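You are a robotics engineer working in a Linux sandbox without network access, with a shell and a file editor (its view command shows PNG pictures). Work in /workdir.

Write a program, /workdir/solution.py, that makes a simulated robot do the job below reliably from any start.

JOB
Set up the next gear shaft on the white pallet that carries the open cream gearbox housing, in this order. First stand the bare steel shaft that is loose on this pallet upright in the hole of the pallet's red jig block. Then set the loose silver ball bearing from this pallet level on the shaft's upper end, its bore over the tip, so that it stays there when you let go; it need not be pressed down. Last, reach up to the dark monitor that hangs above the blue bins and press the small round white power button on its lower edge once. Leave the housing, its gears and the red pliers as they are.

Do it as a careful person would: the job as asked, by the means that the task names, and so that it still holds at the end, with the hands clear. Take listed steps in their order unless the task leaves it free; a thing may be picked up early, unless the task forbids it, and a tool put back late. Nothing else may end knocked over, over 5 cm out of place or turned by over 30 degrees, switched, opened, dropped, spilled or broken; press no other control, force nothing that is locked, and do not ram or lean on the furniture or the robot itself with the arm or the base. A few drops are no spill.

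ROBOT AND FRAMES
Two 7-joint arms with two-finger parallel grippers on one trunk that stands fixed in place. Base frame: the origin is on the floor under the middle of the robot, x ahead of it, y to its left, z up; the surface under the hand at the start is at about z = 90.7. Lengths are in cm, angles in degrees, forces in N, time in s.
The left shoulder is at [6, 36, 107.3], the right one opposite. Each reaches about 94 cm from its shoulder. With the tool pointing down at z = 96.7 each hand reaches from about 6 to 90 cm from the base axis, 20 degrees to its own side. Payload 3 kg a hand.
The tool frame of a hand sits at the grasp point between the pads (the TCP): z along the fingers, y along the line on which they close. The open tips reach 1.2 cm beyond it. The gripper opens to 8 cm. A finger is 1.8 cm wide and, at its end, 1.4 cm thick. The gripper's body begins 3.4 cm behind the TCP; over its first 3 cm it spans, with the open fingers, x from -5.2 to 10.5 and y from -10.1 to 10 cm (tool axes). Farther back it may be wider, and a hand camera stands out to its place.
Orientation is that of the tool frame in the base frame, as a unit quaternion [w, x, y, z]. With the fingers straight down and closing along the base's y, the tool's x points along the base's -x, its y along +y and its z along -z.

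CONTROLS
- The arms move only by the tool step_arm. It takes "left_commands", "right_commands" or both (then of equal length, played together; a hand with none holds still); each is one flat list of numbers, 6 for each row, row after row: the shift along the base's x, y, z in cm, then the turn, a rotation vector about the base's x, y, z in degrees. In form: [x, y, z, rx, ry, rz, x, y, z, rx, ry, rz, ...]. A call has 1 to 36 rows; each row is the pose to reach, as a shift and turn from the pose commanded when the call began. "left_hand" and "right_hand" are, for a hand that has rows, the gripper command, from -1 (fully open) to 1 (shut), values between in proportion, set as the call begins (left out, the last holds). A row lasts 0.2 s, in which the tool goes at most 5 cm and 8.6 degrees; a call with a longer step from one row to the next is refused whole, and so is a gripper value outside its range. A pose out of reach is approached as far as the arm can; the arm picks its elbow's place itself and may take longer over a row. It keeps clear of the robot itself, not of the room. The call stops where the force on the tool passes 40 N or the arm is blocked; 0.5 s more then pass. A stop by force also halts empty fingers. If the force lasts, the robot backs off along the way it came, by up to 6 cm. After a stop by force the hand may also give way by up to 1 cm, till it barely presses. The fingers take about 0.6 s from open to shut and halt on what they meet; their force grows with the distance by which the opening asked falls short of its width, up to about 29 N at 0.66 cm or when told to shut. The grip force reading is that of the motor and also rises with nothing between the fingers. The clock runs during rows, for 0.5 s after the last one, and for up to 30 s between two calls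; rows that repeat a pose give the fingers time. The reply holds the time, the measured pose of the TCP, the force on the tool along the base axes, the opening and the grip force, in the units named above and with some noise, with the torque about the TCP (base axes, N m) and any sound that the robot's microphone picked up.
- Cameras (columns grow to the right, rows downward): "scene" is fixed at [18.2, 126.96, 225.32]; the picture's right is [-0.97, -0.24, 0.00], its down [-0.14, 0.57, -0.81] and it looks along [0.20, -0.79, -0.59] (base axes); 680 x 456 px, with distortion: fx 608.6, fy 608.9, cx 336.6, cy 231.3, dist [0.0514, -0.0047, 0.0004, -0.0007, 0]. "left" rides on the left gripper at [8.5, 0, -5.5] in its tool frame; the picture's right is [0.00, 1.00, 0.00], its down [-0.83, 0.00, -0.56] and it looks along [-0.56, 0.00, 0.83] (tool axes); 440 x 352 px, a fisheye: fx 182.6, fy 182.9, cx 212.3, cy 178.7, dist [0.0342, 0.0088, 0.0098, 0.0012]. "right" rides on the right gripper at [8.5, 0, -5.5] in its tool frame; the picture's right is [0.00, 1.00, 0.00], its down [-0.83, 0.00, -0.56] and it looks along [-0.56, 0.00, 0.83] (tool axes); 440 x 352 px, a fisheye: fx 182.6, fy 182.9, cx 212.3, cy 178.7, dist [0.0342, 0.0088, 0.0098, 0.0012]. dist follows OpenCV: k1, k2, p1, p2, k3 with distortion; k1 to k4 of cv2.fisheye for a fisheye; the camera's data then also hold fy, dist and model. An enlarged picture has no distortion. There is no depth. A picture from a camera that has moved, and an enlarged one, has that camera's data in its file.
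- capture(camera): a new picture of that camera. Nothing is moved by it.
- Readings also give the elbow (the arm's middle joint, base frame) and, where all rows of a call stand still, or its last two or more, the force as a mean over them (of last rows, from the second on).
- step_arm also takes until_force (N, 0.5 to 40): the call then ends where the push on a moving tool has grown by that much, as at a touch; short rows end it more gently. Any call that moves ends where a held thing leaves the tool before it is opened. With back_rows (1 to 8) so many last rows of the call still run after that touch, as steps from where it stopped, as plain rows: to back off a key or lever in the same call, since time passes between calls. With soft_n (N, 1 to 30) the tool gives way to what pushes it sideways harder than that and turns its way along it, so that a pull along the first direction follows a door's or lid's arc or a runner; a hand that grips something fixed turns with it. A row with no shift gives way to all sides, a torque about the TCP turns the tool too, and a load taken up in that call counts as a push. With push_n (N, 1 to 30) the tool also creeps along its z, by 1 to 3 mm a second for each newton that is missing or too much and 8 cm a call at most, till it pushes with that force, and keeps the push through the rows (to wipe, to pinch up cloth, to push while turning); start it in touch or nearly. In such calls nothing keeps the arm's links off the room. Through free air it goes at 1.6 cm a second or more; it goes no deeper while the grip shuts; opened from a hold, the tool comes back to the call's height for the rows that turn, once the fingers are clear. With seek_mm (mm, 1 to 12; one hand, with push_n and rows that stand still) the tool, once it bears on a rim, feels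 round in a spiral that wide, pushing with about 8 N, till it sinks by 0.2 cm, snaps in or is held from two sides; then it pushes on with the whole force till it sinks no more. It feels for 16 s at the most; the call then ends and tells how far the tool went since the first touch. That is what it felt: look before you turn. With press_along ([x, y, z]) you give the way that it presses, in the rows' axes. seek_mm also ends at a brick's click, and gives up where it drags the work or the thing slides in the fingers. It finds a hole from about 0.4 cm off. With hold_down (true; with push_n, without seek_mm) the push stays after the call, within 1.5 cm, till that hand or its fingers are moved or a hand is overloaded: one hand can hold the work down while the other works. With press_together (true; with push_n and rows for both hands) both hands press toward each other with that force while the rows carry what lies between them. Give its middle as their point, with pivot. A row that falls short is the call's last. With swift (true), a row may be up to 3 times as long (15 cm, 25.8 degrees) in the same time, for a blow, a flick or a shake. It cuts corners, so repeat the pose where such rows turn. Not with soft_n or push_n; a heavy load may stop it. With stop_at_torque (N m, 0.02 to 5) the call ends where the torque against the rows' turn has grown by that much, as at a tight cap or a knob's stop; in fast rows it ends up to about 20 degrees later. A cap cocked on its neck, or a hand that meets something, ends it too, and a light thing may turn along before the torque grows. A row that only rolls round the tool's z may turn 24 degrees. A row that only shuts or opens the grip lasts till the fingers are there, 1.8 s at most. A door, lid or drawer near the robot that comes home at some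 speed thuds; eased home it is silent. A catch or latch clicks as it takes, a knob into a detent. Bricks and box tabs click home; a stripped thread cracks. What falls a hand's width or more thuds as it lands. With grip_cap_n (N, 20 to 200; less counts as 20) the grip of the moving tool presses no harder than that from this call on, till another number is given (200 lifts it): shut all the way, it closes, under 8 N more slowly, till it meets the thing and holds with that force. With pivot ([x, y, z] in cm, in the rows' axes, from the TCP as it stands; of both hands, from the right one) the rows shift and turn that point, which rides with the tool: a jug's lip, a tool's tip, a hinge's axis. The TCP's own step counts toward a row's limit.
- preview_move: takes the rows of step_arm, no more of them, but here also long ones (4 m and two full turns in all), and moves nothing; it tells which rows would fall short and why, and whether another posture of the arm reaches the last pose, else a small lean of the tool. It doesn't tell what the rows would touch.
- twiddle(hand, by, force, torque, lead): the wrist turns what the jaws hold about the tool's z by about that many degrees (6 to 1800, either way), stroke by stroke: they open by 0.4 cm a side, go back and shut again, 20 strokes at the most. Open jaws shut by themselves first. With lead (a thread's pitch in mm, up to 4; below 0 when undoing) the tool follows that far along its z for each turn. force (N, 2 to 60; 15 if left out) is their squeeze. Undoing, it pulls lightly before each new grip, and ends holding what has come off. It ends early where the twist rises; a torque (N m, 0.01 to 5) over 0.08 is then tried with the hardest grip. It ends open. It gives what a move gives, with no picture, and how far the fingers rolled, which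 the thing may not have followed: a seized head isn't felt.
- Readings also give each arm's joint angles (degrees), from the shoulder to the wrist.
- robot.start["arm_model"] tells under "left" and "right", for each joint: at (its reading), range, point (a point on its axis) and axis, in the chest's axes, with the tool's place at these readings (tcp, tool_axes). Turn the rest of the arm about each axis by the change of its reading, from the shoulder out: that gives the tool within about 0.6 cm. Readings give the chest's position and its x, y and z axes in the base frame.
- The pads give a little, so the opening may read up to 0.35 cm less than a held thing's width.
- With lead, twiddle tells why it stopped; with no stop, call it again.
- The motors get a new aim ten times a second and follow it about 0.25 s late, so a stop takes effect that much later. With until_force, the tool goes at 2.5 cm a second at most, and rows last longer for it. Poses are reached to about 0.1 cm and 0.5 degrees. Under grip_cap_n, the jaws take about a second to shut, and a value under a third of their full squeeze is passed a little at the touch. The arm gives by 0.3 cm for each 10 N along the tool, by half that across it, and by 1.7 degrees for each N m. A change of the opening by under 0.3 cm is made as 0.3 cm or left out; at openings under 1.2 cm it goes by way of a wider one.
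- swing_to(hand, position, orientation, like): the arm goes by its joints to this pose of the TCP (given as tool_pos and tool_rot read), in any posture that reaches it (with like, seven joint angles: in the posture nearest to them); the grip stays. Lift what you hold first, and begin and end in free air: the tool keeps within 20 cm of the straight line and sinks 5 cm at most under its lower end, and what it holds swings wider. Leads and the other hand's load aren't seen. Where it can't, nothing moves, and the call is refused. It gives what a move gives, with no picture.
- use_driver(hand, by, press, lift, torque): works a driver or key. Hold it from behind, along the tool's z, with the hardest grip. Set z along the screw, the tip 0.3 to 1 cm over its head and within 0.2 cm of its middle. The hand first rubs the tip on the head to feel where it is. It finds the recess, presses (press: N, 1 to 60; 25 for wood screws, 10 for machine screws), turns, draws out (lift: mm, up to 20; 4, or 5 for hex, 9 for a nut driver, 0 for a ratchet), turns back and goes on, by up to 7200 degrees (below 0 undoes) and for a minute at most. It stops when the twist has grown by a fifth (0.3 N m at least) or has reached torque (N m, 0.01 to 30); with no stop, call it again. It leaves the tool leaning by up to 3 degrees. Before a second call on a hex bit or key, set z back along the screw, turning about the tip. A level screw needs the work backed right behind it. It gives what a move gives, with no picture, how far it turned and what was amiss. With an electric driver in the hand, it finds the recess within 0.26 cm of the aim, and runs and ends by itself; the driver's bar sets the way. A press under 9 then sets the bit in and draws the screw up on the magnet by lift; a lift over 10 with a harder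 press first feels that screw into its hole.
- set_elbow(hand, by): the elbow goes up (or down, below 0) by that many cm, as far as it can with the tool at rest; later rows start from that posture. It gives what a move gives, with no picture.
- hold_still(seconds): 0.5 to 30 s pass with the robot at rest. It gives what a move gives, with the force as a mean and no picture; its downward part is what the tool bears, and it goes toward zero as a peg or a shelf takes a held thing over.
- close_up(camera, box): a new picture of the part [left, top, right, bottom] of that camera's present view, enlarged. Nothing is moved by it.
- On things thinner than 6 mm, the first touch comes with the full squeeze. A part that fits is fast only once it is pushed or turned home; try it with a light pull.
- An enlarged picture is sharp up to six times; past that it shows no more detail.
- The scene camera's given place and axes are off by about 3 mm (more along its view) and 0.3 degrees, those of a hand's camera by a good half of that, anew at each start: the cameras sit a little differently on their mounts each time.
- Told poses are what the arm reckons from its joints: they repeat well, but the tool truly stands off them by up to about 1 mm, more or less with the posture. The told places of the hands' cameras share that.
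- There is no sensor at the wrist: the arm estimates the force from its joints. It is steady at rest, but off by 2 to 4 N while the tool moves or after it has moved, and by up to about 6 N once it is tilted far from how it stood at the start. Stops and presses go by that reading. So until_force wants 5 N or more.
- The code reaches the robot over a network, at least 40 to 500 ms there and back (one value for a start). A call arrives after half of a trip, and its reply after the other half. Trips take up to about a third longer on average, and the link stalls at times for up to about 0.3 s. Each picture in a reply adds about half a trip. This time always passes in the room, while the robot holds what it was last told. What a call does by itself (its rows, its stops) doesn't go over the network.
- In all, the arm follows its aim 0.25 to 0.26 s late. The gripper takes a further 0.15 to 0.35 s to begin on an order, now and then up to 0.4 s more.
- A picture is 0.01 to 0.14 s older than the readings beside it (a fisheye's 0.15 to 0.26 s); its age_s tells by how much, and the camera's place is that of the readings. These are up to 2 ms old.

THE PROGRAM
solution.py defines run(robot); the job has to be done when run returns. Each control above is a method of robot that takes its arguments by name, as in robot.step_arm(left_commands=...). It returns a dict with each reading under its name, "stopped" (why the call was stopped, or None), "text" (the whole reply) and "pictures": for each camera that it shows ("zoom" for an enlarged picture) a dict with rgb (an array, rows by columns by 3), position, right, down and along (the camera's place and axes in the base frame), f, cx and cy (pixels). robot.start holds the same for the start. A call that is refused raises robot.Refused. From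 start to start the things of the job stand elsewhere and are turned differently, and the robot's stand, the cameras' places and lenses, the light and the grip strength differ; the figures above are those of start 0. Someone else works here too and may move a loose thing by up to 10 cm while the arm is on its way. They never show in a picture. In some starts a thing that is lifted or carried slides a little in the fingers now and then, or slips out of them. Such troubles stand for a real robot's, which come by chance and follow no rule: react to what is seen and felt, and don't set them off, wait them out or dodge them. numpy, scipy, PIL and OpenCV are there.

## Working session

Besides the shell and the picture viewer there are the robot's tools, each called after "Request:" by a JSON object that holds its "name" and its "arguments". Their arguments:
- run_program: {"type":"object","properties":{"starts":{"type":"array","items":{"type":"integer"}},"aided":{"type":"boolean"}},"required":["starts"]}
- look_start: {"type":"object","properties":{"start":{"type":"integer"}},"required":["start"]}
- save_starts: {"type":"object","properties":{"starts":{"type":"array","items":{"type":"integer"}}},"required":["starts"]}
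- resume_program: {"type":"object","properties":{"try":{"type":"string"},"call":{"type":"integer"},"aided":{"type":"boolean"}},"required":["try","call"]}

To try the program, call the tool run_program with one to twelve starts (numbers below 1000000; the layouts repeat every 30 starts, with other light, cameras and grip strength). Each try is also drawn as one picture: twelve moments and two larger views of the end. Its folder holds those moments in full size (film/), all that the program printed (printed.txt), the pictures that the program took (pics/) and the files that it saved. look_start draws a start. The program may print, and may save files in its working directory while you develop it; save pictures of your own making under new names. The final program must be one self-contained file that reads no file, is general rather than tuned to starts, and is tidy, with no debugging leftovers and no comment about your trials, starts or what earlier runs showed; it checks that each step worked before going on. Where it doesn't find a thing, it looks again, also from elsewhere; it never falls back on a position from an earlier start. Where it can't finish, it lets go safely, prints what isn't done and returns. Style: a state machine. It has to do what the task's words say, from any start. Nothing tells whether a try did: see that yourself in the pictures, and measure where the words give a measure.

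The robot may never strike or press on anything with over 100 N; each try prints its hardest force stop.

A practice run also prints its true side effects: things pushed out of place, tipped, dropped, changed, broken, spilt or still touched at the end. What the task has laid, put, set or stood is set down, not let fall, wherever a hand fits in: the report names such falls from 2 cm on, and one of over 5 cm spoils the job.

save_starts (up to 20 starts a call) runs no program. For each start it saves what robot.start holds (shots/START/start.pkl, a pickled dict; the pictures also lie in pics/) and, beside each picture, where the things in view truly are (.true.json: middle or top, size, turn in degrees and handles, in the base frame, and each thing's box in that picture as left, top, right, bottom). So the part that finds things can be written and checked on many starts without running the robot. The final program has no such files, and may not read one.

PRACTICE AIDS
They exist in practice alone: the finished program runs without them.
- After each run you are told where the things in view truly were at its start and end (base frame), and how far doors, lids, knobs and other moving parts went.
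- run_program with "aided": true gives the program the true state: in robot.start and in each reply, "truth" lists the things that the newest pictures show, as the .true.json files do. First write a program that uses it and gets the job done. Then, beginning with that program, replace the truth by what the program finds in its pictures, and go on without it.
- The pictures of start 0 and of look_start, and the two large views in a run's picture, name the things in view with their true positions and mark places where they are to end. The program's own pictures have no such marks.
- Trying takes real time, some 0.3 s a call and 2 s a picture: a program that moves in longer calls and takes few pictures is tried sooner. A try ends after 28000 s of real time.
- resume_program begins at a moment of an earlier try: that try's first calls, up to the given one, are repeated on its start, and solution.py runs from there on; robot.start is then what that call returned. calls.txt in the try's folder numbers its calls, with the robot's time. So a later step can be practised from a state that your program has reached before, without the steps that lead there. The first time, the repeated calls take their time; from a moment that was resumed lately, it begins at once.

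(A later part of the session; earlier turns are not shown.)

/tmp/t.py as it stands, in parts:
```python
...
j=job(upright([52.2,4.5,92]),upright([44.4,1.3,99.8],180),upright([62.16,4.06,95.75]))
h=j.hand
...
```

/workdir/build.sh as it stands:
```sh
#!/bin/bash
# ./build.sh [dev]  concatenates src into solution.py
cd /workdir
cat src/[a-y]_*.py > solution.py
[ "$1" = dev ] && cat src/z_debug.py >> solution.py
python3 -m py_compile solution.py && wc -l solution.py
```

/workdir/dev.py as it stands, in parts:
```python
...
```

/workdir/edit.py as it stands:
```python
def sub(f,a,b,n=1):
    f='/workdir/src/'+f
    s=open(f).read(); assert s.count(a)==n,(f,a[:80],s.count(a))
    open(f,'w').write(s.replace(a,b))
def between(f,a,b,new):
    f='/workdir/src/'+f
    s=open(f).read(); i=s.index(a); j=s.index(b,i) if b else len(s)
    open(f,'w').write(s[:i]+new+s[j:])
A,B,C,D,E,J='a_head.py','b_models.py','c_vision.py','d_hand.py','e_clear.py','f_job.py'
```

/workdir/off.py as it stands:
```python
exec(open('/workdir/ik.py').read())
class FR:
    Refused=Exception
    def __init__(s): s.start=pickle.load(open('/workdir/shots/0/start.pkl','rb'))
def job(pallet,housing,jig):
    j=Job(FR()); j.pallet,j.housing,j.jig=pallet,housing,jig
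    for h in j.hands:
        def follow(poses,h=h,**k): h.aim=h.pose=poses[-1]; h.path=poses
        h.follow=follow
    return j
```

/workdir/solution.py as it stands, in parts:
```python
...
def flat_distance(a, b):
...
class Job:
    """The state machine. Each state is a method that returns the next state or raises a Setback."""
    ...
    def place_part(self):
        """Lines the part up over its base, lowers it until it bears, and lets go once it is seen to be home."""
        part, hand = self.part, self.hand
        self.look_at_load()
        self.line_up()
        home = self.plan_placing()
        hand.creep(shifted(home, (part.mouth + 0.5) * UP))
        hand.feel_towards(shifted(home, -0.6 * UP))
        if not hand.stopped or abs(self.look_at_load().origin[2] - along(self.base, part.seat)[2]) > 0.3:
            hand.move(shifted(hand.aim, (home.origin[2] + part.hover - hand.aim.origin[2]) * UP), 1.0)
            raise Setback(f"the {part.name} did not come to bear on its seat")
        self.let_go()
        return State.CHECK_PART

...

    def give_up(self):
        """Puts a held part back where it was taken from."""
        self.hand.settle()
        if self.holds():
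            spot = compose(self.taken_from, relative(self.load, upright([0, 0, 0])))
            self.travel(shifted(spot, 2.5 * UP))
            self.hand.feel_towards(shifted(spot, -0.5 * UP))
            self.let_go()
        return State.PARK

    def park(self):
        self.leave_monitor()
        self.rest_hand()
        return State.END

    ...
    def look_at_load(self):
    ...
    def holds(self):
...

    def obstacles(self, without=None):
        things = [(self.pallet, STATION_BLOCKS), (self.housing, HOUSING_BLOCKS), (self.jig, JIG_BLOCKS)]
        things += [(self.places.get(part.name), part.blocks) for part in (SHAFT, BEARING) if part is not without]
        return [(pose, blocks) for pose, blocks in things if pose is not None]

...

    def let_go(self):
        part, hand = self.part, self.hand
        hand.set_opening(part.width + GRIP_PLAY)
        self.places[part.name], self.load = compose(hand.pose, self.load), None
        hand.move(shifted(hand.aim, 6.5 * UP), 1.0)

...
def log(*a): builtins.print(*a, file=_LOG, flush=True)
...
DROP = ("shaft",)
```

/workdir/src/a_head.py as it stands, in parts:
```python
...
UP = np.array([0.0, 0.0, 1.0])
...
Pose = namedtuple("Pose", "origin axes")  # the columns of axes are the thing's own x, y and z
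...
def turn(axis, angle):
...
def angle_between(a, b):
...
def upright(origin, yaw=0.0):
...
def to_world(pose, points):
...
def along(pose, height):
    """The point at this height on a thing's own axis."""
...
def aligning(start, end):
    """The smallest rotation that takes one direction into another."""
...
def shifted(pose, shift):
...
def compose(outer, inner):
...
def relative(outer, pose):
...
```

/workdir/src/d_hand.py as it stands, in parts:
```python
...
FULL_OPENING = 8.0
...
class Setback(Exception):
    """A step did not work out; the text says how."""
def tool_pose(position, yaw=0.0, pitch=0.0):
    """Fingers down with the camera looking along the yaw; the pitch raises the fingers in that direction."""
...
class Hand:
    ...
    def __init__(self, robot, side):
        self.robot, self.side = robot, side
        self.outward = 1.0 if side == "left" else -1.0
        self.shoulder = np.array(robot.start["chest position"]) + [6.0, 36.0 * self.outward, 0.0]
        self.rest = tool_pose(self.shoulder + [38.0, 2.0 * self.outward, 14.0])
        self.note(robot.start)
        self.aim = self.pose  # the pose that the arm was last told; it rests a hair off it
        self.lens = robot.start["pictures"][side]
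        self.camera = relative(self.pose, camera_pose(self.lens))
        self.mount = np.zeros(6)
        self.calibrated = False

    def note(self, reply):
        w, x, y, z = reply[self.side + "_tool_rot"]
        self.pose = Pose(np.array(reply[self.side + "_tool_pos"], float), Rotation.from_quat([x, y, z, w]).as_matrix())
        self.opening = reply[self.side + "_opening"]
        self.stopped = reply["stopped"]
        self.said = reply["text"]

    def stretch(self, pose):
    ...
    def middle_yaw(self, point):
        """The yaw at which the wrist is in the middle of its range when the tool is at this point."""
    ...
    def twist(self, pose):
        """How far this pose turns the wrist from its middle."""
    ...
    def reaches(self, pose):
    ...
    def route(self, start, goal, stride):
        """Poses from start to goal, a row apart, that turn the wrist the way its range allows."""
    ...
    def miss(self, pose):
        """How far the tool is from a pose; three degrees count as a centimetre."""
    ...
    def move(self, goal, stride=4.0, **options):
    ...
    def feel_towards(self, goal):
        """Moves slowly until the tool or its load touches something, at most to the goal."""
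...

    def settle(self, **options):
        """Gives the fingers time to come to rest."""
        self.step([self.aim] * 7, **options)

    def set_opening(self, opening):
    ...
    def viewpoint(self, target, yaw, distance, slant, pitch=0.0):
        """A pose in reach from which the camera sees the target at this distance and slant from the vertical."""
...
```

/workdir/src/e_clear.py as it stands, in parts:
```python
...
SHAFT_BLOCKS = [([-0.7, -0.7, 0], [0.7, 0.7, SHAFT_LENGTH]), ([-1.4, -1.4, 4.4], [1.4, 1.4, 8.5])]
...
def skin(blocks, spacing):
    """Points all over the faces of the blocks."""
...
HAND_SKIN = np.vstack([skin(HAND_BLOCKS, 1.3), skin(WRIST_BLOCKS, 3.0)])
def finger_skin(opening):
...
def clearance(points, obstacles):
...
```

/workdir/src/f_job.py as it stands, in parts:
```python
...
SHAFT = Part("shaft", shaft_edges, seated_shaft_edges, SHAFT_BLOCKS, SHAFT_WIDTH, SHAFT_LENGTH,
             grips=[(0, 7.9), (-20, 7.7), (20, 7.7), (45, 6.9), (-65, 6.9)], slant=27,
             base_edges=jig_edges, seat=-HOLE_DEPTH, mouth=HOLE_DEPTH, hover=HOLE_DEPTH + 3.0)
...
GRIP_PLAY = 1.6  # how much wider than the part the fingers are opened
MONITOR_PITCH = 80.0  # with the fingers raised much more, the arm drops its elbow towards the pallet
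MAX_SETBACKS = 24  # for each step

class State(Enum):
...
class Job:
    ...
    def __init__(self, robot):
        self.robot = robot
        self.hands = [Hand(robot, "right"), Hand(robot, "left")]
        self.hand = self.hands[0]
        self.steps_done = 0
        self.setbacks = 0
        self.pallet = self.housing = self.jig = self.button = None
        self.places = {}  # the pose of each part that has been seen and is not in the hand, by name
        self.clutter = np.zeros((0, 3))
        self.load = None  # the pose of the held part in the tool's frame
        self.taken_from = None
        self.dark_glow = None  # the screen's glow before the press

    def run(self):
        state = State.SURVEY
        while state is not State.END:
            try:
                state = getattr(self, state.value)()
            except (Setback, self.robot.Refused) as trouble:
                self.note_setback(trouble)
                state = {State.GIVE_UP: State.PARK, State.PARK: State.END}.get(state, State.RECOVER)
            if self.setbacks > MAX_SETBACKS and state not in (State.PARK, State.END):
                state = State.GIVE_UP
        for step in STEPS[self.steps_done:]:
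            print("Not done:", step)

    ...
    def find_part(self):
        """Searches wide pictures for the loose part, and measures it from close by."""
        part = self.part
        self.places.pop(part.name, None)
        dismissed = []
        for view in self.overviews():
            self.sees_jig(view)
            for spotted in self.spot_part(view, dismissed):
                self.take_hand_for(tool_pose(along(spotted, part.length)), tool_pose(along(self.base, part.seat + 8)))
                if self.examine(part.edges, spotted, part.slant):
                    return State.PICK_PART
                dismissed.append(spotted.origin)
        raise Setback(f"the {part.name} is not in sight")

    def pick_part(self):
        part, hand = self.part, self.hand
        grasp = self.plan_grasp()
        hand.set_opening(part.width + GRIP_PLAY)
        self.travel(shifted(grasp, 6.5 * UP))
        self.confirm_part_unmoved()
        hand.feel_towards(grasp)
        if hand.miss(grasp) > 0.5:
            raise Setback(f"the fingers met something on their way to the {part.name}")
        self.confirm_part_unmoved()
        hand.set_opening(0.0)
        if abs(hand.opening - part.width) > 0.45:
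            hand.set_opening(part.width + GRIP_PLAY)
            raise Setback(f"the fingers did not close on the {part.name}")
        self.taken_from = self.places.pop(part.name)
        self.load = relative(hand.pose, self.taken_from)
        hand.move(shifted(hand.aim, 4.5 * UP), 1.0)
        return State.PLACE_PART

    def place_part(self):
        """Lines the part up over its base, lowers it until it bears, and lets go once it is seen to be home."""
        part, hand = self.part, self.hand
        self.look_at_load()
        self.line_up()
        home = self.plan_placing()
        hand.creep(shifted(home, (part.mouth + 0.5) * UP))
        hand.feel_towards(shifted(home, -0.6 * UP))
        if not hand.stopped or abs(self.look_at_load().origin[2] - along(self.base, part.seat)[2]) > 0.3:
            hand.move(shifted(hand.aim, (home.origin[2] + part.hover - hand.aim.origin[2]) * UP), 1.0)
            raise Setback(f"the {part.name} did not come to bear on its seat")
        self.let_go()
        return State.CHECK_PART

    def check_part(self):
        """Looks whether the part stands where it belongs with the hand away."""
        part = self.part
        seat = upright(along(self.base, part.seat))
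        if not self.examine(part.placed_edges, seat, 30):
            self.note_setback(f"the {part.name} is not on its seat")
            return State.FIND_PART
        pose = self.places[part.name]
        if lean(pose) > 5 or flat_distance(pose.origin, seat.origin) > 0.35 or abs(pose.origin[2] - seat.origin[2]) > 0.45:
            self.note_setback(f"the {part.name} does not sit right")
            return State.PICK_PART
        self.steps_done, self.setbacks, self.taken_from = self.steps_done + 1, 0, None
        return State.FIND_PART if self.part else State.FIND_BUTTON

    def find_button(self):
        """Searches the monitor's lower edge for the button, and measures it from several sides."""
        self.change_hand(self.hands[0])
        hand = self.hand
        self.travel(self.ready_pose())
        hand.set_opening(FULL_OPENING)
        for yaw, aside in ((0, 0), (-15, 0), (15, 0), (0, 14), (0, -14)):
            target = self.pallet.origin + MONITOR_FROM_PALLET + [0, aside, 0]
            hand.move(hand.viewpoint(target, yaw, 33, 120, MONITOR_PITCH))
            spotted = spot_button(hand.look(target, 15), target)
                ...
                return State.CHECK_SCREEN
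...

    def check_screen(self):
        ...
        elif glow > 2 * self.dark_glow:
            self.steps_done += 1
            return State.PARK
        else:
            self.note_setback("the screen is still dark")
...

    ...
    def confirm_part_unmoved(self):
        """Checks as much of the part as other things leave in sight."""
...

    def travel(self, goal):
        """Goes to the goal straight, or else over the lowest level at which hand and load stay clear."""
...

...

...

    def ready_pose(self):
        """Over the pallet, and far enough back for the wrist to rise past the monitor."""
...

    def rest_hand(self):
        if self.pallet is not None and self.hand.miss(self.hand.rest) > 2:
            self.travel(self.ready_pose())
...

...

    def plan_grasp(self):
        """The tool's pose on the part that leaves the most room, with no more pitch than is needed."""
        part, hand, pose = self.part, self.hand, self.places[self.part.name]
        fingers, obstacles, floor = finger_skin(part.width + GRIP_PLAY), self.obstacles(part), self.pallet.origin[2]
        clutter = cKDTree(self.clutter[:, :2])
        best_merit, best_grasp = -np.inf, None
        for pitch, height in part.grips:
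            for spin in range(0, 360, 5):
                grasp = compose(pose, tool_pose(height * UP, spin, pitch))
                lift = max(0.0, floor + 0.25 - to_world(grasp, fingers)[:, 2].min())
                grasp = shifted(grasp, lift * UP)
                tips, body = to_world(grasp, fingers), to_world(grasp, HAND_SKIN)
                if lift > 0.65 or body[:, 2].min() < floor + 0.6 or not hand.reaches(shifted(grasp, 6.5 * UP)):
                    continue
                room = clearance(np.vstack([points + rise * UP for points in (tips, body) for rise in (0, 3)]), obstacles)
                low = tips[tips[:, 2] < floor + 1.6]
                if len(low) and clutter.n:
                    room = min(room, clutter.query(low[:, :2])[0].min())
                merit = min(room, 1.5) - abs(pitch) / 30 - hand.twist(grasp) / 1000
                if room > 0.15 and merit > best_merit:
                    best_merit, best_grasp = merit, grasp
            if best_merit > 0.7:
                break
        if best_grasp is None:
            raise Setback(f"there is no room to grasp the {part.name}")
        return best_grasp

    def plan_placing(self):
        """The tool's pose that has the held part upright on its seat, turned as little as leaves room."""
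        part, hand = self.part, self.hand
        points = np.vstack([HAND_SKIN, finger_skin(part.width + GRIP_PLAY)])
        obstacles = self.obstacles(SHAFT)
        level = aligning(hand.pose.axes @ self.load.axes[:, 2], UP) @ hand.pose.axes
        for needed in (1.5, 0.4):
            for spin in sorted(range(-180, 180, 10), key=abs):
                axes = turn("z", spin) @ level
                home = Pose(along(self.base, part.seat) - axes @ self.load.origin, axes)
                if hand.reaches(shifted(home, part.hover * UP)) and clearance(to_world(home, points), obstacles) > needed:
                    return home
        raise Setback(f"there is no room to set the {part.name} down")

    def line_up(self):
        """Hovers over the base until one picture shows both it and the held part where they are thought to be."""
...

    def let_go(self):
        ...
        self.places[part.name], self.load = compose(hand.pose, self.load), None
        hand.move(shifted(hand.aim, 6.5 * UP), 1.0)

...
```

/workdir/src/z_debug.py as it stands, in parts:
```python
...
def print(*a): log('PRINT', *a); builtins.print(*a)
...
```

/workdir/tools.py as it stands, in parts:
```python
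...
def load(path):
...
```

```bash
cd /workdir && cat > /tmp/e.py <<'EOF'
exec(open('/workdir/edit.py').read())
between(J,'    def travel(self, goal):','    def ready_pose(self):','''    def clear_way(self, goal):
        """Poses that lead straight to the goal, or else over the lowest level at which hand and load stay clear."""
        hand, obstacles = self.hand, self.obstacles()
        points, stride = np.vstack([HAND_SKIN, finger_skin(hand.opening)]), 4.0
        if self.load is not None:
            points, stride = np.vstack([points, to_world(self.load, skin(self.part.blocks, 1.0))]), 2.0

        def is_clear(start, end):
            swept = np.vstack([to_world(pose, points) for pose in [start] + hand.route(start, end, 2.0)])
            return clearance(swept, obstacles) > 1.3 and swept[:, 2].min() > self.pallet.origin[2] + 2.5

        if is_clear(hand.aim, goal):
            return hand.route(hand.aim, goal, stride)
        low, high = sorted([hand.aim.origin[2], goal.origin[2]])
        for level in np.concatenate([np.linspace(high, low, 4), high + np.arange(1, 20, 1.5)]):
            start, end = (shifted(pose, (level - pose.origin[2]) * UP) for pose in (hand.aim, goal))
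            if is_clear(start, end):
                return hand.route(hand.aim, start, 1.5) + [start] + hand.route(start, end, stride) + [end] + hand.route(end, goal, 1.5)
        return None

    def travel(self, goal):
        way = self.clear_way(goal)
        if way is None:
            raise Setback("there is no clear way")
        self.hand.follow(way)

''')
between(J,'    def plan_grasp(self):','    def line_up(self):','''    def plan_grasp(self):
        """The tool's pose on the part that leaves the most room, with no more pitch than is needed."""
        part, hand, pose = self.part, self.hand, self.places[self.part.name]
        fingers, obstacles, floor = finger_skin(part.width + GRIP_PLAY), self.obstacles(part), self.pallet.origin[2]
        clutter = cKDTree(self.clutter[:, :2])
        options = []
        for pitch, height in part.grips:
            for spin in range(0, 360, 5):
                grasp = compose(pose, tool_pose(height * UP, spin, pitch))
                lift = max(0.0, floor + 0.25 - to_world(grasp, fingers)[:, 2].min())
                grasp = shifted(grasp, lift * UP)
                tips, body = to_world(grasp, fingers), to_world(grasp, HAND_SKIN)
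                if lift > 0.65 or body[:, 2].min() < floor + 0.6 or not hand.reaches(shifted(grasp, APPROACH * UP)):
                    continue
                room = clearance(np.vstack([points + rise * UP for points in (tips, body) for rise in (0, 3)]), obstacles)
                low = tips[tips[:, 2] < floor + 1.6]
                if len(low) and clutter.n:
                    room = min(room, clutter.query(low[:, :2])[0].min())
                if room > 0.15:
                    failures = sum(abs(grasp.axes[:, 1] @ failed.axes[:, 1]) > 0.9 for failed in self.failed_grasps)
                    options.append((min(room, 1.5) - abs(pitch) / 30 - hand.twist(grasp) / 1000 - failures, grasp))
        for _, grasp in sorted(options, key=lambda option: -option[0])[:20]:
            if self.clear_way(shifted(grasp, APPROACH * UP)):
                return grasp
        raise Setback(f"there is no room to grasp the {part.name}")

    def plan_placing(self):
        """The tool's pose that has the held part upright on its seat, turned as little as leaves room."""
        part, hand = self.part, self.hand
        points = np.vstack([HAND_SKIN, finger_skin(part.width + GRIP_PLAY)])
        obstacles = self.obstacles(SHAFT)
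        level = aligning(hand.pose.axes @ self.load.axes[:, 2], UP) @ hand.pose.axes
        for needed in (1.5, 0.4):
            for spin in sorted(range(-180, 180, 10), key=abs):
                axes = turn("z", spin) @ level
                home = Pose(along(self.base, part.seat) - axes @ self.load.origin, axes)
                hover = shifted(home, part.hover * UP)
                if hand.reaches(hover) and clearance(to_world(home, points), obstacles) > needed and self.clear_way(hover):
                    return home
        raise Setback(f"there is no room to set the {part.name} down")

''')
between(J,'    def pick_part(self):','    def place_part(self):','''    def pick_part(self):
        """Closes the fingers on the part, looking twice on the way that it is still there, and lifts it."""
        part, hand = self.part, self.hand
        hand.set_opening(part.width + GRIP_PLAY)
        grasp = self.plan_grasp()
        self.travel(shifted(grasp, APPROACH * UP))
        self.confirm_part_unmoved()
        hand.feel_towards(grasp)
        if hand.miss(grasp) > 0.5:
            self.failed_grasps.append(grasp)
            raise Setback(f"the fingers met something on their way to the {part.name}")
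        self.confirm_part_unmoved()
        hand.set_opening(0.0)
        if abs(hand.opening - part.width) > 0.45:
            self.failed_grasps.append(grasp)
            hand.set_opening(part.width + GRIP_PLAY)
            raise Setback(f"the fingers did not close on the {part.name}")
        self.taken_from = self.places.pop(part.name)
        self.load = relative(hand.pose, self.taken_from)
        self.picks, self.setbacks, self.failed_grasps = self.picks + 1, 0, []
        hand.move(shifted(hand.aim, 4.0 * UP), 1.0)
        return State.PLACE_PART

''')
sub(J,'hand.move(shifted(hand.aim, 6.5 * UP), 1.0)','hand.move(shifted(hand.aim, APPROACH * UP), 1.0)')
sub(J,'MAX_SETBACKS = 24  # for each step','MAX_SETBACKS = 7  # in a row\nMAX_PICKS = 20  # of one part')
sub(J,'MONITOR_PITCH = 80.0','APPROACH = 6.5  # the height from which the fingers come down on a part\nMONITOR_PITCH = 80.0')
sub(J,'''        self.steps_done = 0
        self.setbacks = 0
''','''        self.steps_done = self.setbacks = self.picks = 0
        self.failed_grasps = []
''')
sub(J,'if self.setbacks > MAX_SETBACKS and state not in','if (self.setbacks > MAX_SETBACKS or self.picks > MAX_PICKS) and state not in')
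sub(J,'''        self.steps_done, self.setbacks, self.taken_from = self.steps_done + 1, 0, None
''','''        self.steps_done += 1
        self.setbacks, self.picks, self.taken_from = 0, 0, None
''')
sub(J,'''        self.places.pop(part.name, None)
        dismissed = []
''','''        self.unwind_arm()
        self.places.pop(part.name, None)
        dismissed = []
''')
sub(J,'''        self.travel(self.ready_pose())
        hand.set_opening(FULL_OPENING)
''','''        self.travel(self.ready_pose())
        self.unwind_arm()
        hand.set_opening(FULL_OPENING)
''')
sub(J,'''    def rest_hand(self):
''','''    def unwind_arm(self):
        """Restores the arm's posture if its upper joints have drifted towards their ends."""
        if max(abs(self.hand.joints[0]), abs(self.hand.joints[2])) > 100:
            self.travel(self.ready_pose())
            self.hand.resume_first_posture()

    def rest_hand(self):
''')
sub(D,'''        self.stopped = reply["stopped"]
        self.said = reply["text"]
''','''        self.joints = reply[self.side + "_joint angles"]
        self.stopped = reply["stopped"]
''')
sub(D,'''        self.lens = robot''','''        self.first_joints = list(self.joints)
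        self.lens = robot''')
sub(D,'''    def settle(self''','''    def resume_first_posture(self):
        """Swings the arm into the posture most like its first one that has the tool where it is."""
        x, y, z, w = Rotation.from_matrix(self.aim.axes).as_quat().tolist()
        self.note(self.robot.swing_to(hand=self.side, position=self.aim.origin.tolist(), orientation=[w, x, y, z],
                                      like=self.first_joints))
        self.aim = self.pose

    def settle(self''')
EOF
python3 /tmp/e.py; sed -i 's/^exec(open(.\/workdir\/ik.py.).read())/exec(open("\/workdir\/ik.py").read().split("if __name__")[0])/' off.py; cat >> /tmp/t.py <<'EOF'
t=time.time(); j.travel(shifted(home,SHAFT.hover*UP)); print(len(h.path),time.time()-t)
j.load=None; j.places['bearing']=upright([60,14,92]); j.places['shaft']=upright([62.16,4.06,92.85]); j.steps_done=1; h.aim=h.pose=tool_pose([55,10,110]); t=time.time(); print(j.plan_grasp().origin,time.time()-t)
EOF
python3 /tmp/t.py | cut -c1-100 | grep -v float64\(9
```

```text
[67.146 -8.292 94.03 ] (np.float64(52.19085732967562), array([ 0.09 , -0.435,  0.   ]))Traceback (most recent call last):
  File "/tmp/t.py", line 9, in <module>
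    home=j.plan_placing(); print(home.origin,h.yaw_and_tilt(home),h.stretch(home))
  File "<string>", line 1143, in plan_placing
Setback: there is no room to set the shaft down
```

```bash
cd /workdir && cat > plantest.py <<'EOF'
exec(open('/workdir/off.py').read())
import collections
rng=np.random.default_rng(1); res=collections.Counter(); t0=time.time()
for n in range(int(sys.argv[1])):
    sh=np.array([rng.choice([0,5,10]),rng.choice([0,-5,-10]),0.])
    P=upright(np.array([42.2,4.5,92])+sh)
    j=job(P,upright(np.array([34.4,1.3,99.8])+sh,180),upright(np.array([52.2+rng.uniform(0,3),3.9+rng.uniform(-4,2),95.75])+sh,rng.uniform(0,180)))
    while True:
        mid=np.array([rng.uniform(44,60),rng.uniform(-11,10),93.45])+sh; ax=turn('z',rng.uniform(0,360))@turn('y',90)
        shaft=Pose(mid-5.4*ax[:,2],ax)
        if clearance(to_world(shaft,skin(SHAFT_BLOCKS,.7)),j.obstacles())>0.3: break
    j.places['shaft']=shaft
    ok=[]
    for h in j.hands:
        j.hand=h; j.load=None; j.places['shaft']=shaft; h.opening=4.5; h.aim=h.pose=h.viewpoint(mid,h.middle_yaw(mid),22,27)
        try: g=j.plan_grasp()
        except Setback: ok.append('nograsp'); continue
        j.load=relative(g,shaft); j.places.pop('shaft'); h.opening=2.88; h.aim=h.pose=shifted(g,4*UP)
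        tag='%.0f'%angle_between(g.axes[:,2],-UP)
        try: j.plan_placing(); ok.append('ok'+tag)
        except Setback: ok.append('noplace'+tag)
    res[tuple(ok)]+=1
for k,v in res.most_common(): print(k,v)
print(time.time()-t0)
EOF
timeout 550 python3 plantest.py 60
```

```text
('nograsp', 'nograsp') 47
('ok25', 'nograsp') 4
('ok45', 'nograsp') 4
('ok25', 'noplace25') 3
('nograsp', 'ok45') 1
('ok25', 'ok45') 1
19.110690355300903
```

```bash
cd /workdir && for g in "[(45,6.9),(-65,6.9),(-78,7.2)]" "[(45,6.9),(-65,6.9),(-78,7.2),(-88,7.2)]"; do sed "s/^rng=/SHAFT=SHAFT._replace(grips=$g); rng=/" plantest.py > /tmp/p.py; timeout 280 python3 /tmp/p.py 60; done
```

```text
('nograsp', 'nograsp') 40
('noplace13', 'noplace13') 4
('ok25', 'nograsp') 3
('ok45', 'nograsp') 3
('ok25', 'noplace25') 2
('noplace13', 'ok13') 1
('nograsp', 'ok45') 1
('nograsp', 'noplace13') 1
('noplace12', 'ok12') 1
('ok45', 'noplace12') 1
('ok25', 'ok45') 1
('ok13', 'nograsp') 1
('nograsp', 'ok13') 1
21.213082790374756
('nograsp', 'nograsp') 39
('noplace10', 'noplace10') 3
('noplace13', 'noplace13') 3
('ok25', 'nograsp') 2
('ok45', 'nograsp') 2
('ok25', 'noplace25') 2
('nograsp', 'noplace10') 1
('nograsp', 'ok45') 1
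('nograsp', 'noplace13') 1
('ok45', 'noplace10') 1
('ok25', 'ok45') 1
('ok25', 'noplace10') 1
('ok45', 'noplace2') 1
('ok13', 'nograsp') 1
('nograsp', 'ok10') 1
22.95048236846924
```

```bash
cd /workdir && cat > /tmp/p2.py <<'EOF'
exec(open('/workdir/off.py').read())
rng=np.random.default_rng(1)
for n in range(14):
    sh=np.zeros(3)
    P=upright(np.array([42.2,4.5,92])+sh)
    j=job(P,upright(np.array([34.4,1.3,99.8])+sh,180),upright(np.array([52.2+rng.uniform(0,3),3.9+rng.uniform(-4,2),95.75])+sh,rng.uniform(0,180)))
    while True:
        a=rng.uniform(0,360); mid=np.array([rng.uniform(44,60),rng.uniform(-11,10),93.45])+sh; ax=turn('z',a)@turn('y',90)
        shaft=Pose(mid-5.4*ax[:,2],ax)
        if clearance(to_world(shaft,skin(SHAFT_BLOCKS,.7)),j.obstacles())>0.3: break
    out=[]
    fingers=finger_skin(4.5)
    for pitch,spin in((45,180),(45,0),(-65,0),(-65,180),(-88,0),(-88,180)):
        g=compose(shaft,tool_pose(6.9*UP,spin,pitch))
        if g.axes[2,2]>0: continue
        lift=max(0,92.25-to_world(g,fingers)[:,2].min()); g=shifted(g,lift*UP)
        out.append((pitch,round(lift,1),[round(float(clearance(to_world(g,pts),[o])),1) for pts in (fingers,HAND_SKIN) for o in j.obstacles()],[int(h.reaches(g)) for h in j.hands]))
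    print(mid[:2].round(),round(a),str(out).replace('np.float64',''))
EOF
python3 /tmp/p2.py
```

```text
[49. -2.] 342 [(45, (0.3), [6.9, 7.4, -0.9, 1.1, 4.8, -1.0], [1, 1]), (-65, (0.3), [7.9, 7.7, -0.8, -0.0, 4.3, 0.2], [1, 1]), (-88, (0.0), [8.7, 6.9, -0.7, 4.3, 2.2, 1.1], [1, 1])]
[46. -3.] 163 [(45, (0.3), [14.3, 0.4, 3.5, 8.2, -3.7, 4.0], [1, 1]), (-65, (0.3), [14.5, 0.8, 3.7, 9.4, -3.7, 2.9], [1, 1]), (-88, (0.0), [14.5, 1.9, 3.4, 11.8, -2.1, 1.5], [1, 1])]
[47.  9.] 100 [(45, (0.3), [10.7, 0.7, 3.2, 6.0, -2.2, 5.5], [1, 0]), (-65, (0.3), [10.6, 0.5, 3.4, 6.3, -2.6, 4.3], [0, 1]), (-88, (0.0), [10.4, 0.5, 3.2, 6.1, -2.9, 2.6], [0, 1])]
[48.  7.] 213 [(45, (0.3), [11.3, 0.7, -0.8, 9.5, -3.0, 0.8], [1, 1]), (-65, (0.3), [11.5, 1.1, -0.8, 9.7, -3.6, 0.9], [1, 1]), (-88, (0.0), [11.2, 2.2, -0.8, 8.3, -2.1, 1.1], [1, 1])]
[45.  7.] 69 [(45, (0.3), [10.2, 0.8, 0.5, 4.5, -0.4, 0.1], [1, 0]), (-65, (0.3), [10.6, 0.2, 0.2, 5.7, -1.3, 0.3], [0, 1]), (-88, (0.0), [10.9, -0.1, -0.1, 6.4, -2.6, 1.1], [0, 1])]
[44.  3.] 99 [(45, (0.3), [13.1, -1.3, 2.0, 8.3, -3.9, -0.9], [1, 0]), (-65, (0.3), [13.0, -1.4, 1.9, 8.5, -3.8, 0.2], [0, 1]), (-88, (0.0), [12.8, -1.1, 1.7, 8.2, -3.0, 1.1], [0, 1])]
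[46. -1.] 347 [(45, (0.3), [9.7, 5.1, -1.2, 3.6, 2.9, -1.0], [1, 1]), (-65, (0.3), [10.6, 5.5, -0.9, 1.8, 1.5, 0.2], [1, 1]), (-88, (0.0), [11.6, 4.6, -0.6, 5.1, -0.2, 1.1], [1, 1])]
[45.  6.] 299 [(45, (0.3), [10.2, 0.6, -0.8, 4.5, -2.2, -1.0], [0, 1]), (-65, (0.3), [10.8, 0.3, -0.5, 5.8, -2.6, 0.1], [1, 0]), (-88, (0.0), [11.1, -0.1, 0.2, 6.8, -2.9, 1.1], [1, 0])]
[48. -6.] 359 [(45, (0.3), [9.1, 7.1, -1.4, 2.9, 5.1, -1.0], [1, 1]), (-65, (0.3), [10.0, 6.6, -1.0, 0.4, 4.1, 0.2], [1, 1]), (-88, (0.0), [11.0, 5.5, -0.7, 4.5, 2.9, 1.1], [1, 1])]
[47. -8.] 176 [(45, (0.3), [13.8, 2.0, 3.6, 9.3, -3.2, 1.8], [1, 1]), (-65, (0.3), [14.0, 2.7, 3.4, 10.4, -3.7, 1.5], [1, 1]), (-88, (0.0), [14.4, 3.6, 2.9, 11.4, -2.1, 1.1], [1, 1])]
[52. -8.] 277 [(45, (0.3), [3.9, 7.9, 6.1, 1.3, 3.3, 8.6], [0, 0]), (-65, (0.3), [4.1, 7.8, 6.2, 2.6, 2.6, 6.2], [1, 0]), (-88, (0.0), [4.3, 7.8, 6.6, 3.4, 2.3, 3.4], [1, 0])]
[ 52. -11.] 137 [(45, (0.3), [7.0, 5.6, 2.2, 6.0, -1.3, -1.0], [1, 1]), (-65, (0.3), [7.1, 6.3, 2.3, 5.5, -0.4, 0.2], [1, 1]), (-88, (0.0), [6.7, 7.4, 2.4, 4.2, 0.6, 1.1], [1, 1])]
[51. -7.] 269 [(45, (0.3), [5.7, 6.3, 6.2, 1.4, 1.0, 8.7], [0, 1]), (-65, (0.3), [5.8, 6.3, 6.4, 2.6, 1.0, 6.3], [1, 0]), (-88, (0.0), [5.8, 6.3, 6.7, 3.4, 1.1, 3.5], [1, 0])]
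[48.  7.] 360 [(45, (0.3), [8.9, 7.4, -0.8, 2.7, 6.1, -1.0], [1, 1]), (-65, (0.3), [9.8, 6.9, -0.2, 0.2, 5.2, 0.2], [1, 1]), (-88, (0.0), [10.8, 5.8, 0.4, 4.4, 3.3, 1.1], [1, 1])]
```

```bash
cd /workdir && cat > /tmp/e.py <<'EOF'
exec(open('/workdir/edit.py').read())
between(J,'    def give_up(self):','    def park(self):','''    def give_up(self):
        self.hand.settle()
        if self.holds():
            self.put_back()
        return State.PARK

''')
sub(J,'''        self.look_at_load()
        self.line_up()
''','''        over_origin = flat_distance(self.look_at_load().origin, self.taken_from.origin) < 1.5
        if over_origin and not self.grips_full_width():
            self.put_back()
            raise Setback(f"the {part.name} has slid to the finger tips")
        self.line_up()
''')
sub(J,'if abs(hand.opening - part.width) > 0.45:','if not self.grips_full_width():')
sub(J,'''    def obstacles(self, without=None):''','''    def grips_full_width(self):
        return abs(self.hand.opening - self.part.width) < 0.45

    def obstacles(self, without=None):''')
sub(J,'''    def let_go(self):''','''    def put_back(self):
        """Sets the held part down where it was taken from."""
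        spot = compose(self.taken_from, relative(self.load, upright([0, 0, 0])))
        if flat_distance(spot.origin, self.hand.aim.origin) > 1.5:
            self.travel(shifted(spot, 3.0 * UP))
        self.hand.feel_towards(shifted(spot, -0.5 * UP))
        self.let_go()

    def let_go(self):''')
EOF
python3 /tmp/e.py
cat > drop_tail.py <<'EOF'


# ---- dev only: lets each part fall once on its way, to practise the recovery
_rng = np.random.default_rng()
_line_up, _place = Job.line_up, Job.place_part
_dropped = []
def place_part(self):
    part, hand = self.part, self.hand
    if part is SHAFT and 'tip' in DROP and 'tip' not in _dropped:
        _dropped.append('tip')
        hand.move(shifted(hand.aim, _rng.uniform(-1.6, -0.3) * UP))
        hand.set_opening(3.3); hand.set_opening(0.0)
        hand.move(shifted(hand.aim, _rng.uniform(0, 1.5) * UP))
        raise Setback("slid on purpose")
    return _place(self)
def line_up(self):
    part, hand = self.part, self.hand
    if _dropped.count(part.name) < DROP.count(part.name):
        _dropped.append(part.name)
        goal = shifted(self.plan_placing(), part.hover * UP)
        share = _rng.uniform(0.0, 1.0)
        spot = Pose(hand.aim.origin + share * (goal.origin - hand.aim.origin), hand.aim.axes)
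        spot.origin[2] = goal.origin[2]
        self.travel(spot)
        log('DROP', part.name, share, spot.origin)
        hand.set_opening(part.width + 1.0)
        hand.set_opening(0.0)
        raise Setback("dropped on purpose")
    _line_up(self)
Job.line_up, Job.place_part = line_up, place_part
EOF
./build.sh dev && cat drop_tail.py >> solution.py && echo 'DROP = ("tip", "bearing", "bearing")' >> solution.py && python3 -m py_compile solution.py
```

```text
1267 solution.py
```

Request:
{"name": "run_program", "arguments": {"starts": [24,25,26,27], "aided": true}}

```text
start 24: the program ran to its end; ended at 344 s after 158 calls; force stops 0; side effects: none; picture: runs/024_start24/film.png
truly, at the start (base frame, cm): steel shaft middle [54.9, -11.6, 97.4], turned 171.0 degrees; near jig's hole top [57.0, -0.7, 92.8], turned -156.0 degrees; ball bearing middle [57.8, 13.9, 92.7], turned 74.0 degrees; mouth of the shaft's upper journal top [54.9, -11.6, 101.9], turned 171.0 degrees; oil bottle middle [83.2, -22.2, 126.3], turned -180.0 degrees; 4 mm hex driver bit middle [84.4, 24.7, 108.2], turned -180.0 degrees; 5 mm hex driver bit middle [84.4, 23.1, 108.2], turned -180.0 degrees; parts bin middle [94.4, -36.0, 129.4], turned -180.0 degrees; thumb screw middle [61.5, 64.3, 100.8], turned 180.0 degrees; cross screwdriver middle [72.0, 48.0, 93.5], turned -172.0 degrees; parts bin middle [91.9, -11.5, 129.4], turned 180.0 degrees; track roller middle [63.6, -34.2, 88.0], turned to 0.0 degrees (shut 0.0, open 360.0); track roller middle [63.6, -38.7, 88.0], turned to 0.0 degrees (shut 0.0, open 360.0); track roller middle [63.6, -29.6, 88.0], turned to 0.0 degrees (shut 0.0, open 360.0); track roller middle [63.6, 29.5, 88.0], turned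 to 0.0 degrees (shut 0.0, open 360.0); track roller middle [63.6, -43.3, 88.0], turned to 0.0 degrees (shut 0.0, open 360.0)
truly, at the end (base frame, cm): steel shaft middle [57.0, -0.7, 98.2], turned 171.0 degrees; near jig's hole top [57.0, -0.7, 92.8], turned -156.0 degrees; ball bearing middle [57.0, -0.7, 103.4], turned 79.0 degrees; mouth of the shaft's upper journal top [57.0, -0.7, 102.7], turned 171.0 degrees; monitor power button middle [77.0, 2.3, 146.6], slid to -0.0 (shut 0.0, open 0.2); gearbox cover middle [41.4, -66.8, 102.9], turned -180.0 degrees; pliers handle middle [46.9, 17.0, 92.6], turned to 30.0 degrees (shut 0.0, open 38.0); track roller middle [31.0, -38.7, 88.0], turned to 0.0 degrees (shut 0.0, open 360.0); track roller middle [31.0, -34.2, 88.0], turned to 0.0 degrees (shut 0.0, open 360.0); track roller middle [31.0, -43.3, 88.0], turned to 0.0 degrees (shut 0.0, open 360.0); track roller middle [31.0, -29.6, 88.0], turned to 0.0 degrees (shut 0.0, open 360.0); track roller middle [31.0, 29.5, 88.0], turned to 0.0 degrees (shut 0.0, open 360.0); track roller middle [31.0, -47.8, 88.0], turned to 0.0 degrees (shut 0.0, open 360.0); thumb screw middle [61.5, 64.3, 100.8], turned 180.0 degrees; circlip pliers middle [45.7, 12.7, 92.6], turned -33.0 degrees; track roller middle [31.0, -25.1, 88.0], turned to 0.0 degrees (shut 0.0, open 360.0)
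truly, parts that move: track roller turns from 0 (shut) to 360 (open) degrees: 0 at the start, 0 to 0 on the way, 0 at the end; track roller turns from 0 (shut) to 360 (open) degrees: 0 at the start, 0 to 0 on the way, 0 at the end; track roller turns from 0 (shut) to 360 (open) degrees: 0 at the start, 0 to 0 on the way, 0 at the end; track roller turns from 0 (shut) to 360 (open) degrees: 0 at the start, 0 to 0 on the way, 0 at the end; track roller turns from 0 (shut) to 360 (open) degrees: 0 at the start, 0 to 0 on the way, 0 at the end; track roller turns from 0 (shut) to 360 (open) degrees: 0 at the start, 0 to 0 on the way, 0 at the end; track roller turns from 0 (shut) to 360 (open) degrees: 0 at the start, 0 to 0 on the way, 0 at the end; track roller turns from 0 (shut) to 360 (open) degrees: 0 at the start, 0 to 0 on the way, 0 at the end
Setback: slid on purpose.
Setback: the shaft has slid to the finger tips.
Setback: dropped on purpose.
Setback: the bearing is no longer where it was seen.
Setback: dropped on purpose.

start 25: the program ran to its end; ended at 262 s after 133 calls; force stops 0; side effects: bearing tipped; bearing was dropped, not set down; picture: runs/024_start25/film.png
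truly, at the start (base frame, cm): steel shaft middle [55.7, -11.5, 97.4], turned 98.0 degrees; near jig's hole top [54.3, -2.8, 92.8], turned 102.0 degrees; ball bearing middle [52.7, 13.2, 92.7], turned 3.0 degrees; mouth of the shaft's upper journal top [55.7, -11.5, 101.9], turned 98.0 degrees; oil bottle cap middle [78.2, -27.2, 130.2], turned -180.0 degrees; oil bottle middle [78.2, -27.2, 126.3], turned -180.0 degrees; parts bin middle [89.4, -41.0, 129.4], turned -180.0 degrees; 4 mm hex driver bit middle [79.4, 19.7, 108.2], turned -180.0 degrees; parts bin middle [86.9, -16.5, 129.4], turned 180.0 degrees; 5 mm hex driver bit middle [79.4, 18.1, 108.2], turned -180.0 degrees; thumb screw middle [56.5, 59.3, 100.8], turned 180.0 degrees; press ram middle [92.5, 51.5, 121.4], slid to -0.0 (shut 0.0, open 6.1); cross screwdriver middle [67.0, 43.0, 93.5], turned -172.0 degrees; parts bin middle [89.4, -44.0, 108.9], turned -180.0 degrees; track roller middle [58.6, -34.6, 88.0], turned to 0.0 degrees (shut 0.0, open 360.0); track roller middle [58.6, -39.2, 88.0], turned to 0.0 degrees (shut 0.0, open 360.0)
truly, at the end (base frame, cm): steel shaft middle [54.3, -2.8, 98.2], turned 98.0 degrees; near jig's hole top [54.3, -2.8, 92.8], turned 102.0 degrees; ball bearing middle [53.9, 4.4, 92.7], turned 21.0 degrees; mouth of the shaft's upper journal top [54.3, -2.8, 102.7], turned 98.0 degrees; thumb screw middle [56.5, 59.3, 100.8], turned 180.0 degrees; oil bottle middle [78.2, -27.2, 126.3], turned -180.0 degrees; track roller middle [58.6, -39.2, 88.0], turned to 0.0 degrees (shut 0.0, open 360.0); track roller middle [58.6, -34.6, 88.0], turned to 0.0 degrees (shut 0.0, open 360.0); track roller middle [58.6, -43.7, 88.0], turned to 0.0 degrees (shut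 0.0, open 360.0); oil bottle cap middle [78.2, -27.2, 130.2], turned -180.0 degrees; input shaft middle [34.9, -9.3, 99.8], turned to 0.0 degrees (shut 0.0, open 360.0); small gear assembly middle [34.5, -9.3, 99.8], turned 180.0 degrees; track roller middle [58.6, -30.1, 88.0], turned to 0.0 degrees (shut 0.0, open 360.0); cross screwdriver middle [67.0, 43.0, 93.5], turned -172.0 degrees; track roller middle [58.6, -48.3, 88.0], turned to 0.0 degrees (shut 0.0, open 360.0); track roller middle [26.0, -39.2, 88.0], turned to 0.0 degrees (shut 0.0, open 360.0)
truly, parts that move: press ram slides from 0 (shut) to 61 (open) mm: -0 at the start, -0 to -0 on the way, -0 at the end; track roller turns from 0 (shut) to 360 (open) degrees: 0 at the start, 0 to 0 on the way, 0 at the end; track roller turns from 0 (shut) to 360 (open) degrees: 0 at the start, 0 to 0 on the way, 0 at the end; track roller turns from 0 (shut) to 360 (open) degrees: 0 at the start, 0 to 0 on the way, 0 at the end; input shaft turns from 0 (shut) to 360 (open) degrees: -0 at the start, -0 to -0 on the way, 0 at the end; track roller turns from 0 (shut) to 360 (open) degrees: 0 at the start, 0 to 0 on the way, 0 at the end; track roller turns from 0 (shut) to 360 (open) degrees: 0 at the start, 0 to 0 on the way, 0 at the end; track roller turns from 0 (shut) to 360 (open) degrees: 0 at the start, 0 to 0 on the way, 0 at the end
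Setback: slid on purpose.
Setback: the shaft has slid to the finger tips.
Setback: dropped on purpose.
Setback: the bearing is not on its seat.
Setback: there is no room to grasp the bearing.
Setback: there is no room to grasp the bearing.
Setback: there is no room to grasp the bearing.
Setback: there is no room to grasp the bearing.
Setback: there is no room to grasp the bearing.
Setback: there is no room to grasp the bearing.
Not done: set the bearing on the shaft
Not done: press the monitor's power button

start 26: the program ran to its end; ended at 370 s after 167 calls; force stops 0; side effects: bearing was dropped, not set down; picture: runs/024_start26/film.png
truly, at the start (base frame, cm): steel shaft middle [55.2, -8.3, 97.4], turned -172.0 degrees; near jig's hole top [57.2, -1.1, 92.8], turned 180.0 degrees; ball bearing middle [61.4, 9.8, 92.7], turned -103.0 degrees; mouth of the shaft's upper journal top [55.2, -8.3, 101.9], turned -172.0 degrees; thumb screw middle [61.5, 59.3, 100.8], turned 180.0 degrees; parts bin middle [94.4, -41.0, 129.4], turned -180.0 degrees; 4 mm hex driver bit middle [84.4, 19.7, 108.2], turned -180.0 degrees; 5 mm hex driver bit middle [84.4, 18.1, 108.2], turned -180.0 degrees; parts bin middle [91.9, -16.5, 129.4], turned 180.0 degrees; cross screwdriver middle [72.0, 43.0, 93.5], turned -172.0 degrees; track roller middle [63.6, -34.6, 88.0], turned to 0.0 degrees (shut 0.0, open 360.0); track roller middle [63.6, -39.2, 88.0], turned to 0.0 degrees (shut 0.0, open 360.0); track roller middle [63.6, -30.1, 88.0], turned to 0.0 degrees (shut 0.0, open 360.0); gearbox cover middle [61.5, 69.1, 102.9], turned 180.0 degrees; track roller middle [63.6, -43.7, 88.0], turned to 0.0 degrees (shut 0.0, open 360.0); press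 ram middle [97.5, 51.5, 121.4], slid to -0.0 (shut 0.0, open 6.1)
truly, at the end (base frame, cm): steel shaft middle [57.1, -1.2, 98.2], turned -172.0 degrees; near jig's hole top [57.2, -1.1, 92.8], turned 180.0 degrees; ball bearing middle [57.1, -1.2, 103.4], turned -88.0 degrees; mouth of the shaft's upper journal top [57.1, -1.2, 102.7], turned -172.0 degrees; monitor power button middle [77.0, -2.7, 146.6], slid to -0.0 (shut 0.0, open 0.2); thumb screw middle [61.5, 59.3, 100.8], turned 180.0 degrees; track roller middle [31.0, -39.2, 88.0], turned to 0.0 degrees (shut 0.0, open 360.0); track roller middle [31.0, -34.6, 88.0], turned to 0.0 degrees (shut 0.0, open 360.0); input shaft middle [39.9, -9.3, 99.8], turned to 0.0 degrees (shut 0.0, open 360.0); small gear assembly middle [39.5, -9.3, 99.8], turned 180.0 degrees; track roller middle [31.0, -43.7, 88.0], turned to 0.0 degrees (shut 0.0, open 360.0); track roller middle [31.0, -30.1, 88.0], turned to 0.0 degrees (shut 0.0, open 360.0); track roller middle [31.0, -48.3, 88.0], turned to 0.0 degrees (shut 0.0, open 360.0); track roller middle [31.0, -25.5, 88.0], turned to 0.0 degrees (shut 0.0, open 360.0); track roller middle [31.0, 24.5, 88.0], turned to 0.0 degrees (shut 0.0, open 360.0); gearbox cover middle [41.4, -71.8, 102.9], turned -180.0 degrees
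truly, parts that move: track roller turns from 0 (shut) to 360 (open) degrees: 0 at the start, 0 to 0 on the way, 0 at the end; track roller turns from 0 (shut) to 360 (open) degrees: 0 at the start, 0 to 0 on the way, 0 at the end; track roller turns from 0 (shut) to 360 (open) degrees: 0 at the start, 0 to 0 on the way, 0 at the end; track roller turns from 0 (shut) to 360 (open) degrees: 0 at the start, 0 to 0 on the way, 0 at the end; press ram slides from 0 (shut) to 61 (open) mm: -0 at the start, -0 to -0 on the way, -0 at the end; track roller turns from 0 (shut) to 360 (open) degrees: 0 at the start, 0 to 0 on the way, 0 at the end; track roller turns from 0 (shut) to 360 (open) degrees: 0 at the start, 0 to 0 on the way, 0 at the end; input shaft turns from 0 (shut) to 360 (open) degrees: -0 at the start, -0 to -0 on the way, 0 at the end
Setback: slid on purpose.
Setback: the shaft has slid to the finger tips.
Setback: dropped on purpose.
Setback: the bearing is not on its seat.
Setback: dropped on purpose.
Setback: the bearing is not on its seat.
Setback: the right hand fell short: stopped in row 5 (right hand): the held thing left the tool; the commanded pose is now the measured one.

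start 27: the program ran to its end; ended at 370 s after 174 calls; force stops 0; side effects: bearing was dropped, not set down; picture: runs/024_start27/film.png
truly, at the start (base frame, cm): steel shaft middle [49.8, -11.3, 97.4], turned 2.0 degrees; near jig's hole top [61.5, -3.4, 92.8], turned 6.0 degrees; ball bearing middle [58.8, 9.2, 92.7], turned 130.0 degrees; mouth of the shaft's upper journal top [49.8, -11.3, 101.9], turned 2.0 degrees; thumb screw middle [61.5, 59.3, 100.8], turned 180.0 degrees; parts bin middle [94.4, -41.0, 129.4], turned -180.0 degrees; 4 mm hex driver bit middle [84.4, 19.7, 108.2], turned -180.0 degrees; 5 mm hex driver bit middle [84.4, 18.1, 108.2], turned -180.0 degrees; parts bin middle [91.9, -16.5, 129.4], turned 180.0 degrees; cross screwdriver middle [72.0, 43.0, 93.5], turned -172.0 degrees; track roller middle [63.6, -34.6, 88.0], turned to 0.0 degrees (shut 0.0, open 360.0); track roller middle [63.6, -39.2, 88.0], turned to 0.0 degrees (shut 0.0, open 360.0); track roller middle [63.6, -30.1, 88.0], turned to 0.0 degrees (shut 0.0, open 360.0); gearbox cover middle [61.5, 69.1, 102.9], turned 180.0 degrees; track roller middle [63.6, -43.7, 88.0], turned to 0.0 degrees (shut 0.0, open 360.0); press ram middle [97.5, 51.5, 121.4], slid to -0.0 (shut 0.0, open 6.1)
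truly, at the end (base frame, cm): steel shaft middle [61.6, -3.3, 98.2], turned 10.0 degrees; near jig's hole top [61.5, -3.3, 92.8], turned 6.0 degrees; ball bearing middle [61.6, -3.3, 103.4], turned 135.0 degrees; mouth of the shaft's upper journal top [61.6, -3.3, 102.7], turned 10.0 degrees; monitor power button middle [77.0, -2.7, 146.6], slid to -0.0 (shut 0.0, open 0.2); thumb screw middle [61.5, 59.3, 100.8], turned 180.0 degrees; track roller middle [31.0, -39.2, 88.0], turned to 0.0 degrees (shut 0.0, open 360.0); track roller middle [31.0, -34.6, 88.0], turned to 0.0 degrees (shut 0.0, open 360.0); input shaft middle [39.9, -9.2, 99.8], turned to 0.0 degrees (shut 0.0, open 360.0); small gear assembly middle [39.5, -9.2, 99.8], turned -180.0 degrees; track roller middle [31.0, -43.7, 88.0], turned to 0.0 degrees (shut 0.0, open 360.0); track roller middle [31.0, -30.1, 88.0], turned to 0.0 degrees (shut 0.0, open 360.0); track roller middle [31.0, -48.3, 88.0], turned to 0.0 degrees (shut 0.0, open 360.0); track roller middle [31.0, -25.5, 88.0], turned to 0.0 degrees (shut 0.0, open 360.0); track roller middle [31.0, 24.5, 88.0], turned to 0.0 degrees (shut 0.0, open 360.0); gearbox cover middle [41.4, -71.8, 102.9], turned -180.0 degrees
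truly, parts that move: track roller turns from 0 (shut) to 360 (open) degrees: 0 at the start, 0 to 0 on the way, 0 at the end; track roller turns from 0 (shut) to 360 (open) degrees: 0 at the start, 0 to 0 on the way, 0 at the end; track roller turns from 0 (shut) to 360 (open) degrees: 0 at the start, 0 to 0 on the way, 0 at the end; track roller turns from 0 (shut) to 360 (open) degrees: 0 at the start, 0 to 0 on the way, 0 at the end; press ram slides from 0 (shut) to 61 (open) mm: -0 at the start, -0 to -0 on the way, -0 at the end; track roller turns from 0 (shut) to 360 (open) degrees: 0 at the start, 0 to 0 on the way, 0 at the end; track roller turns from 0 (shut) to 360 (open) degrees: 0 at the start, 0 to 0 on the way, 0 at the end; input shaft turns from 0 (shut) to 360 (open) degrees: -0 at the start, -0 to -0 on the way, 0 at the end
Setback: slid on purpose.
Setback: the shaft has slid to the finger tips.
Setback: the right hand fell short: stopped in row 4 (right hand): the held thing left the tool; the commanded pose is now the measured one.
Setback: the bearing is no longer where it was seen.
Setback: dropped on purpose.
Setback: dropped on purpose.
```

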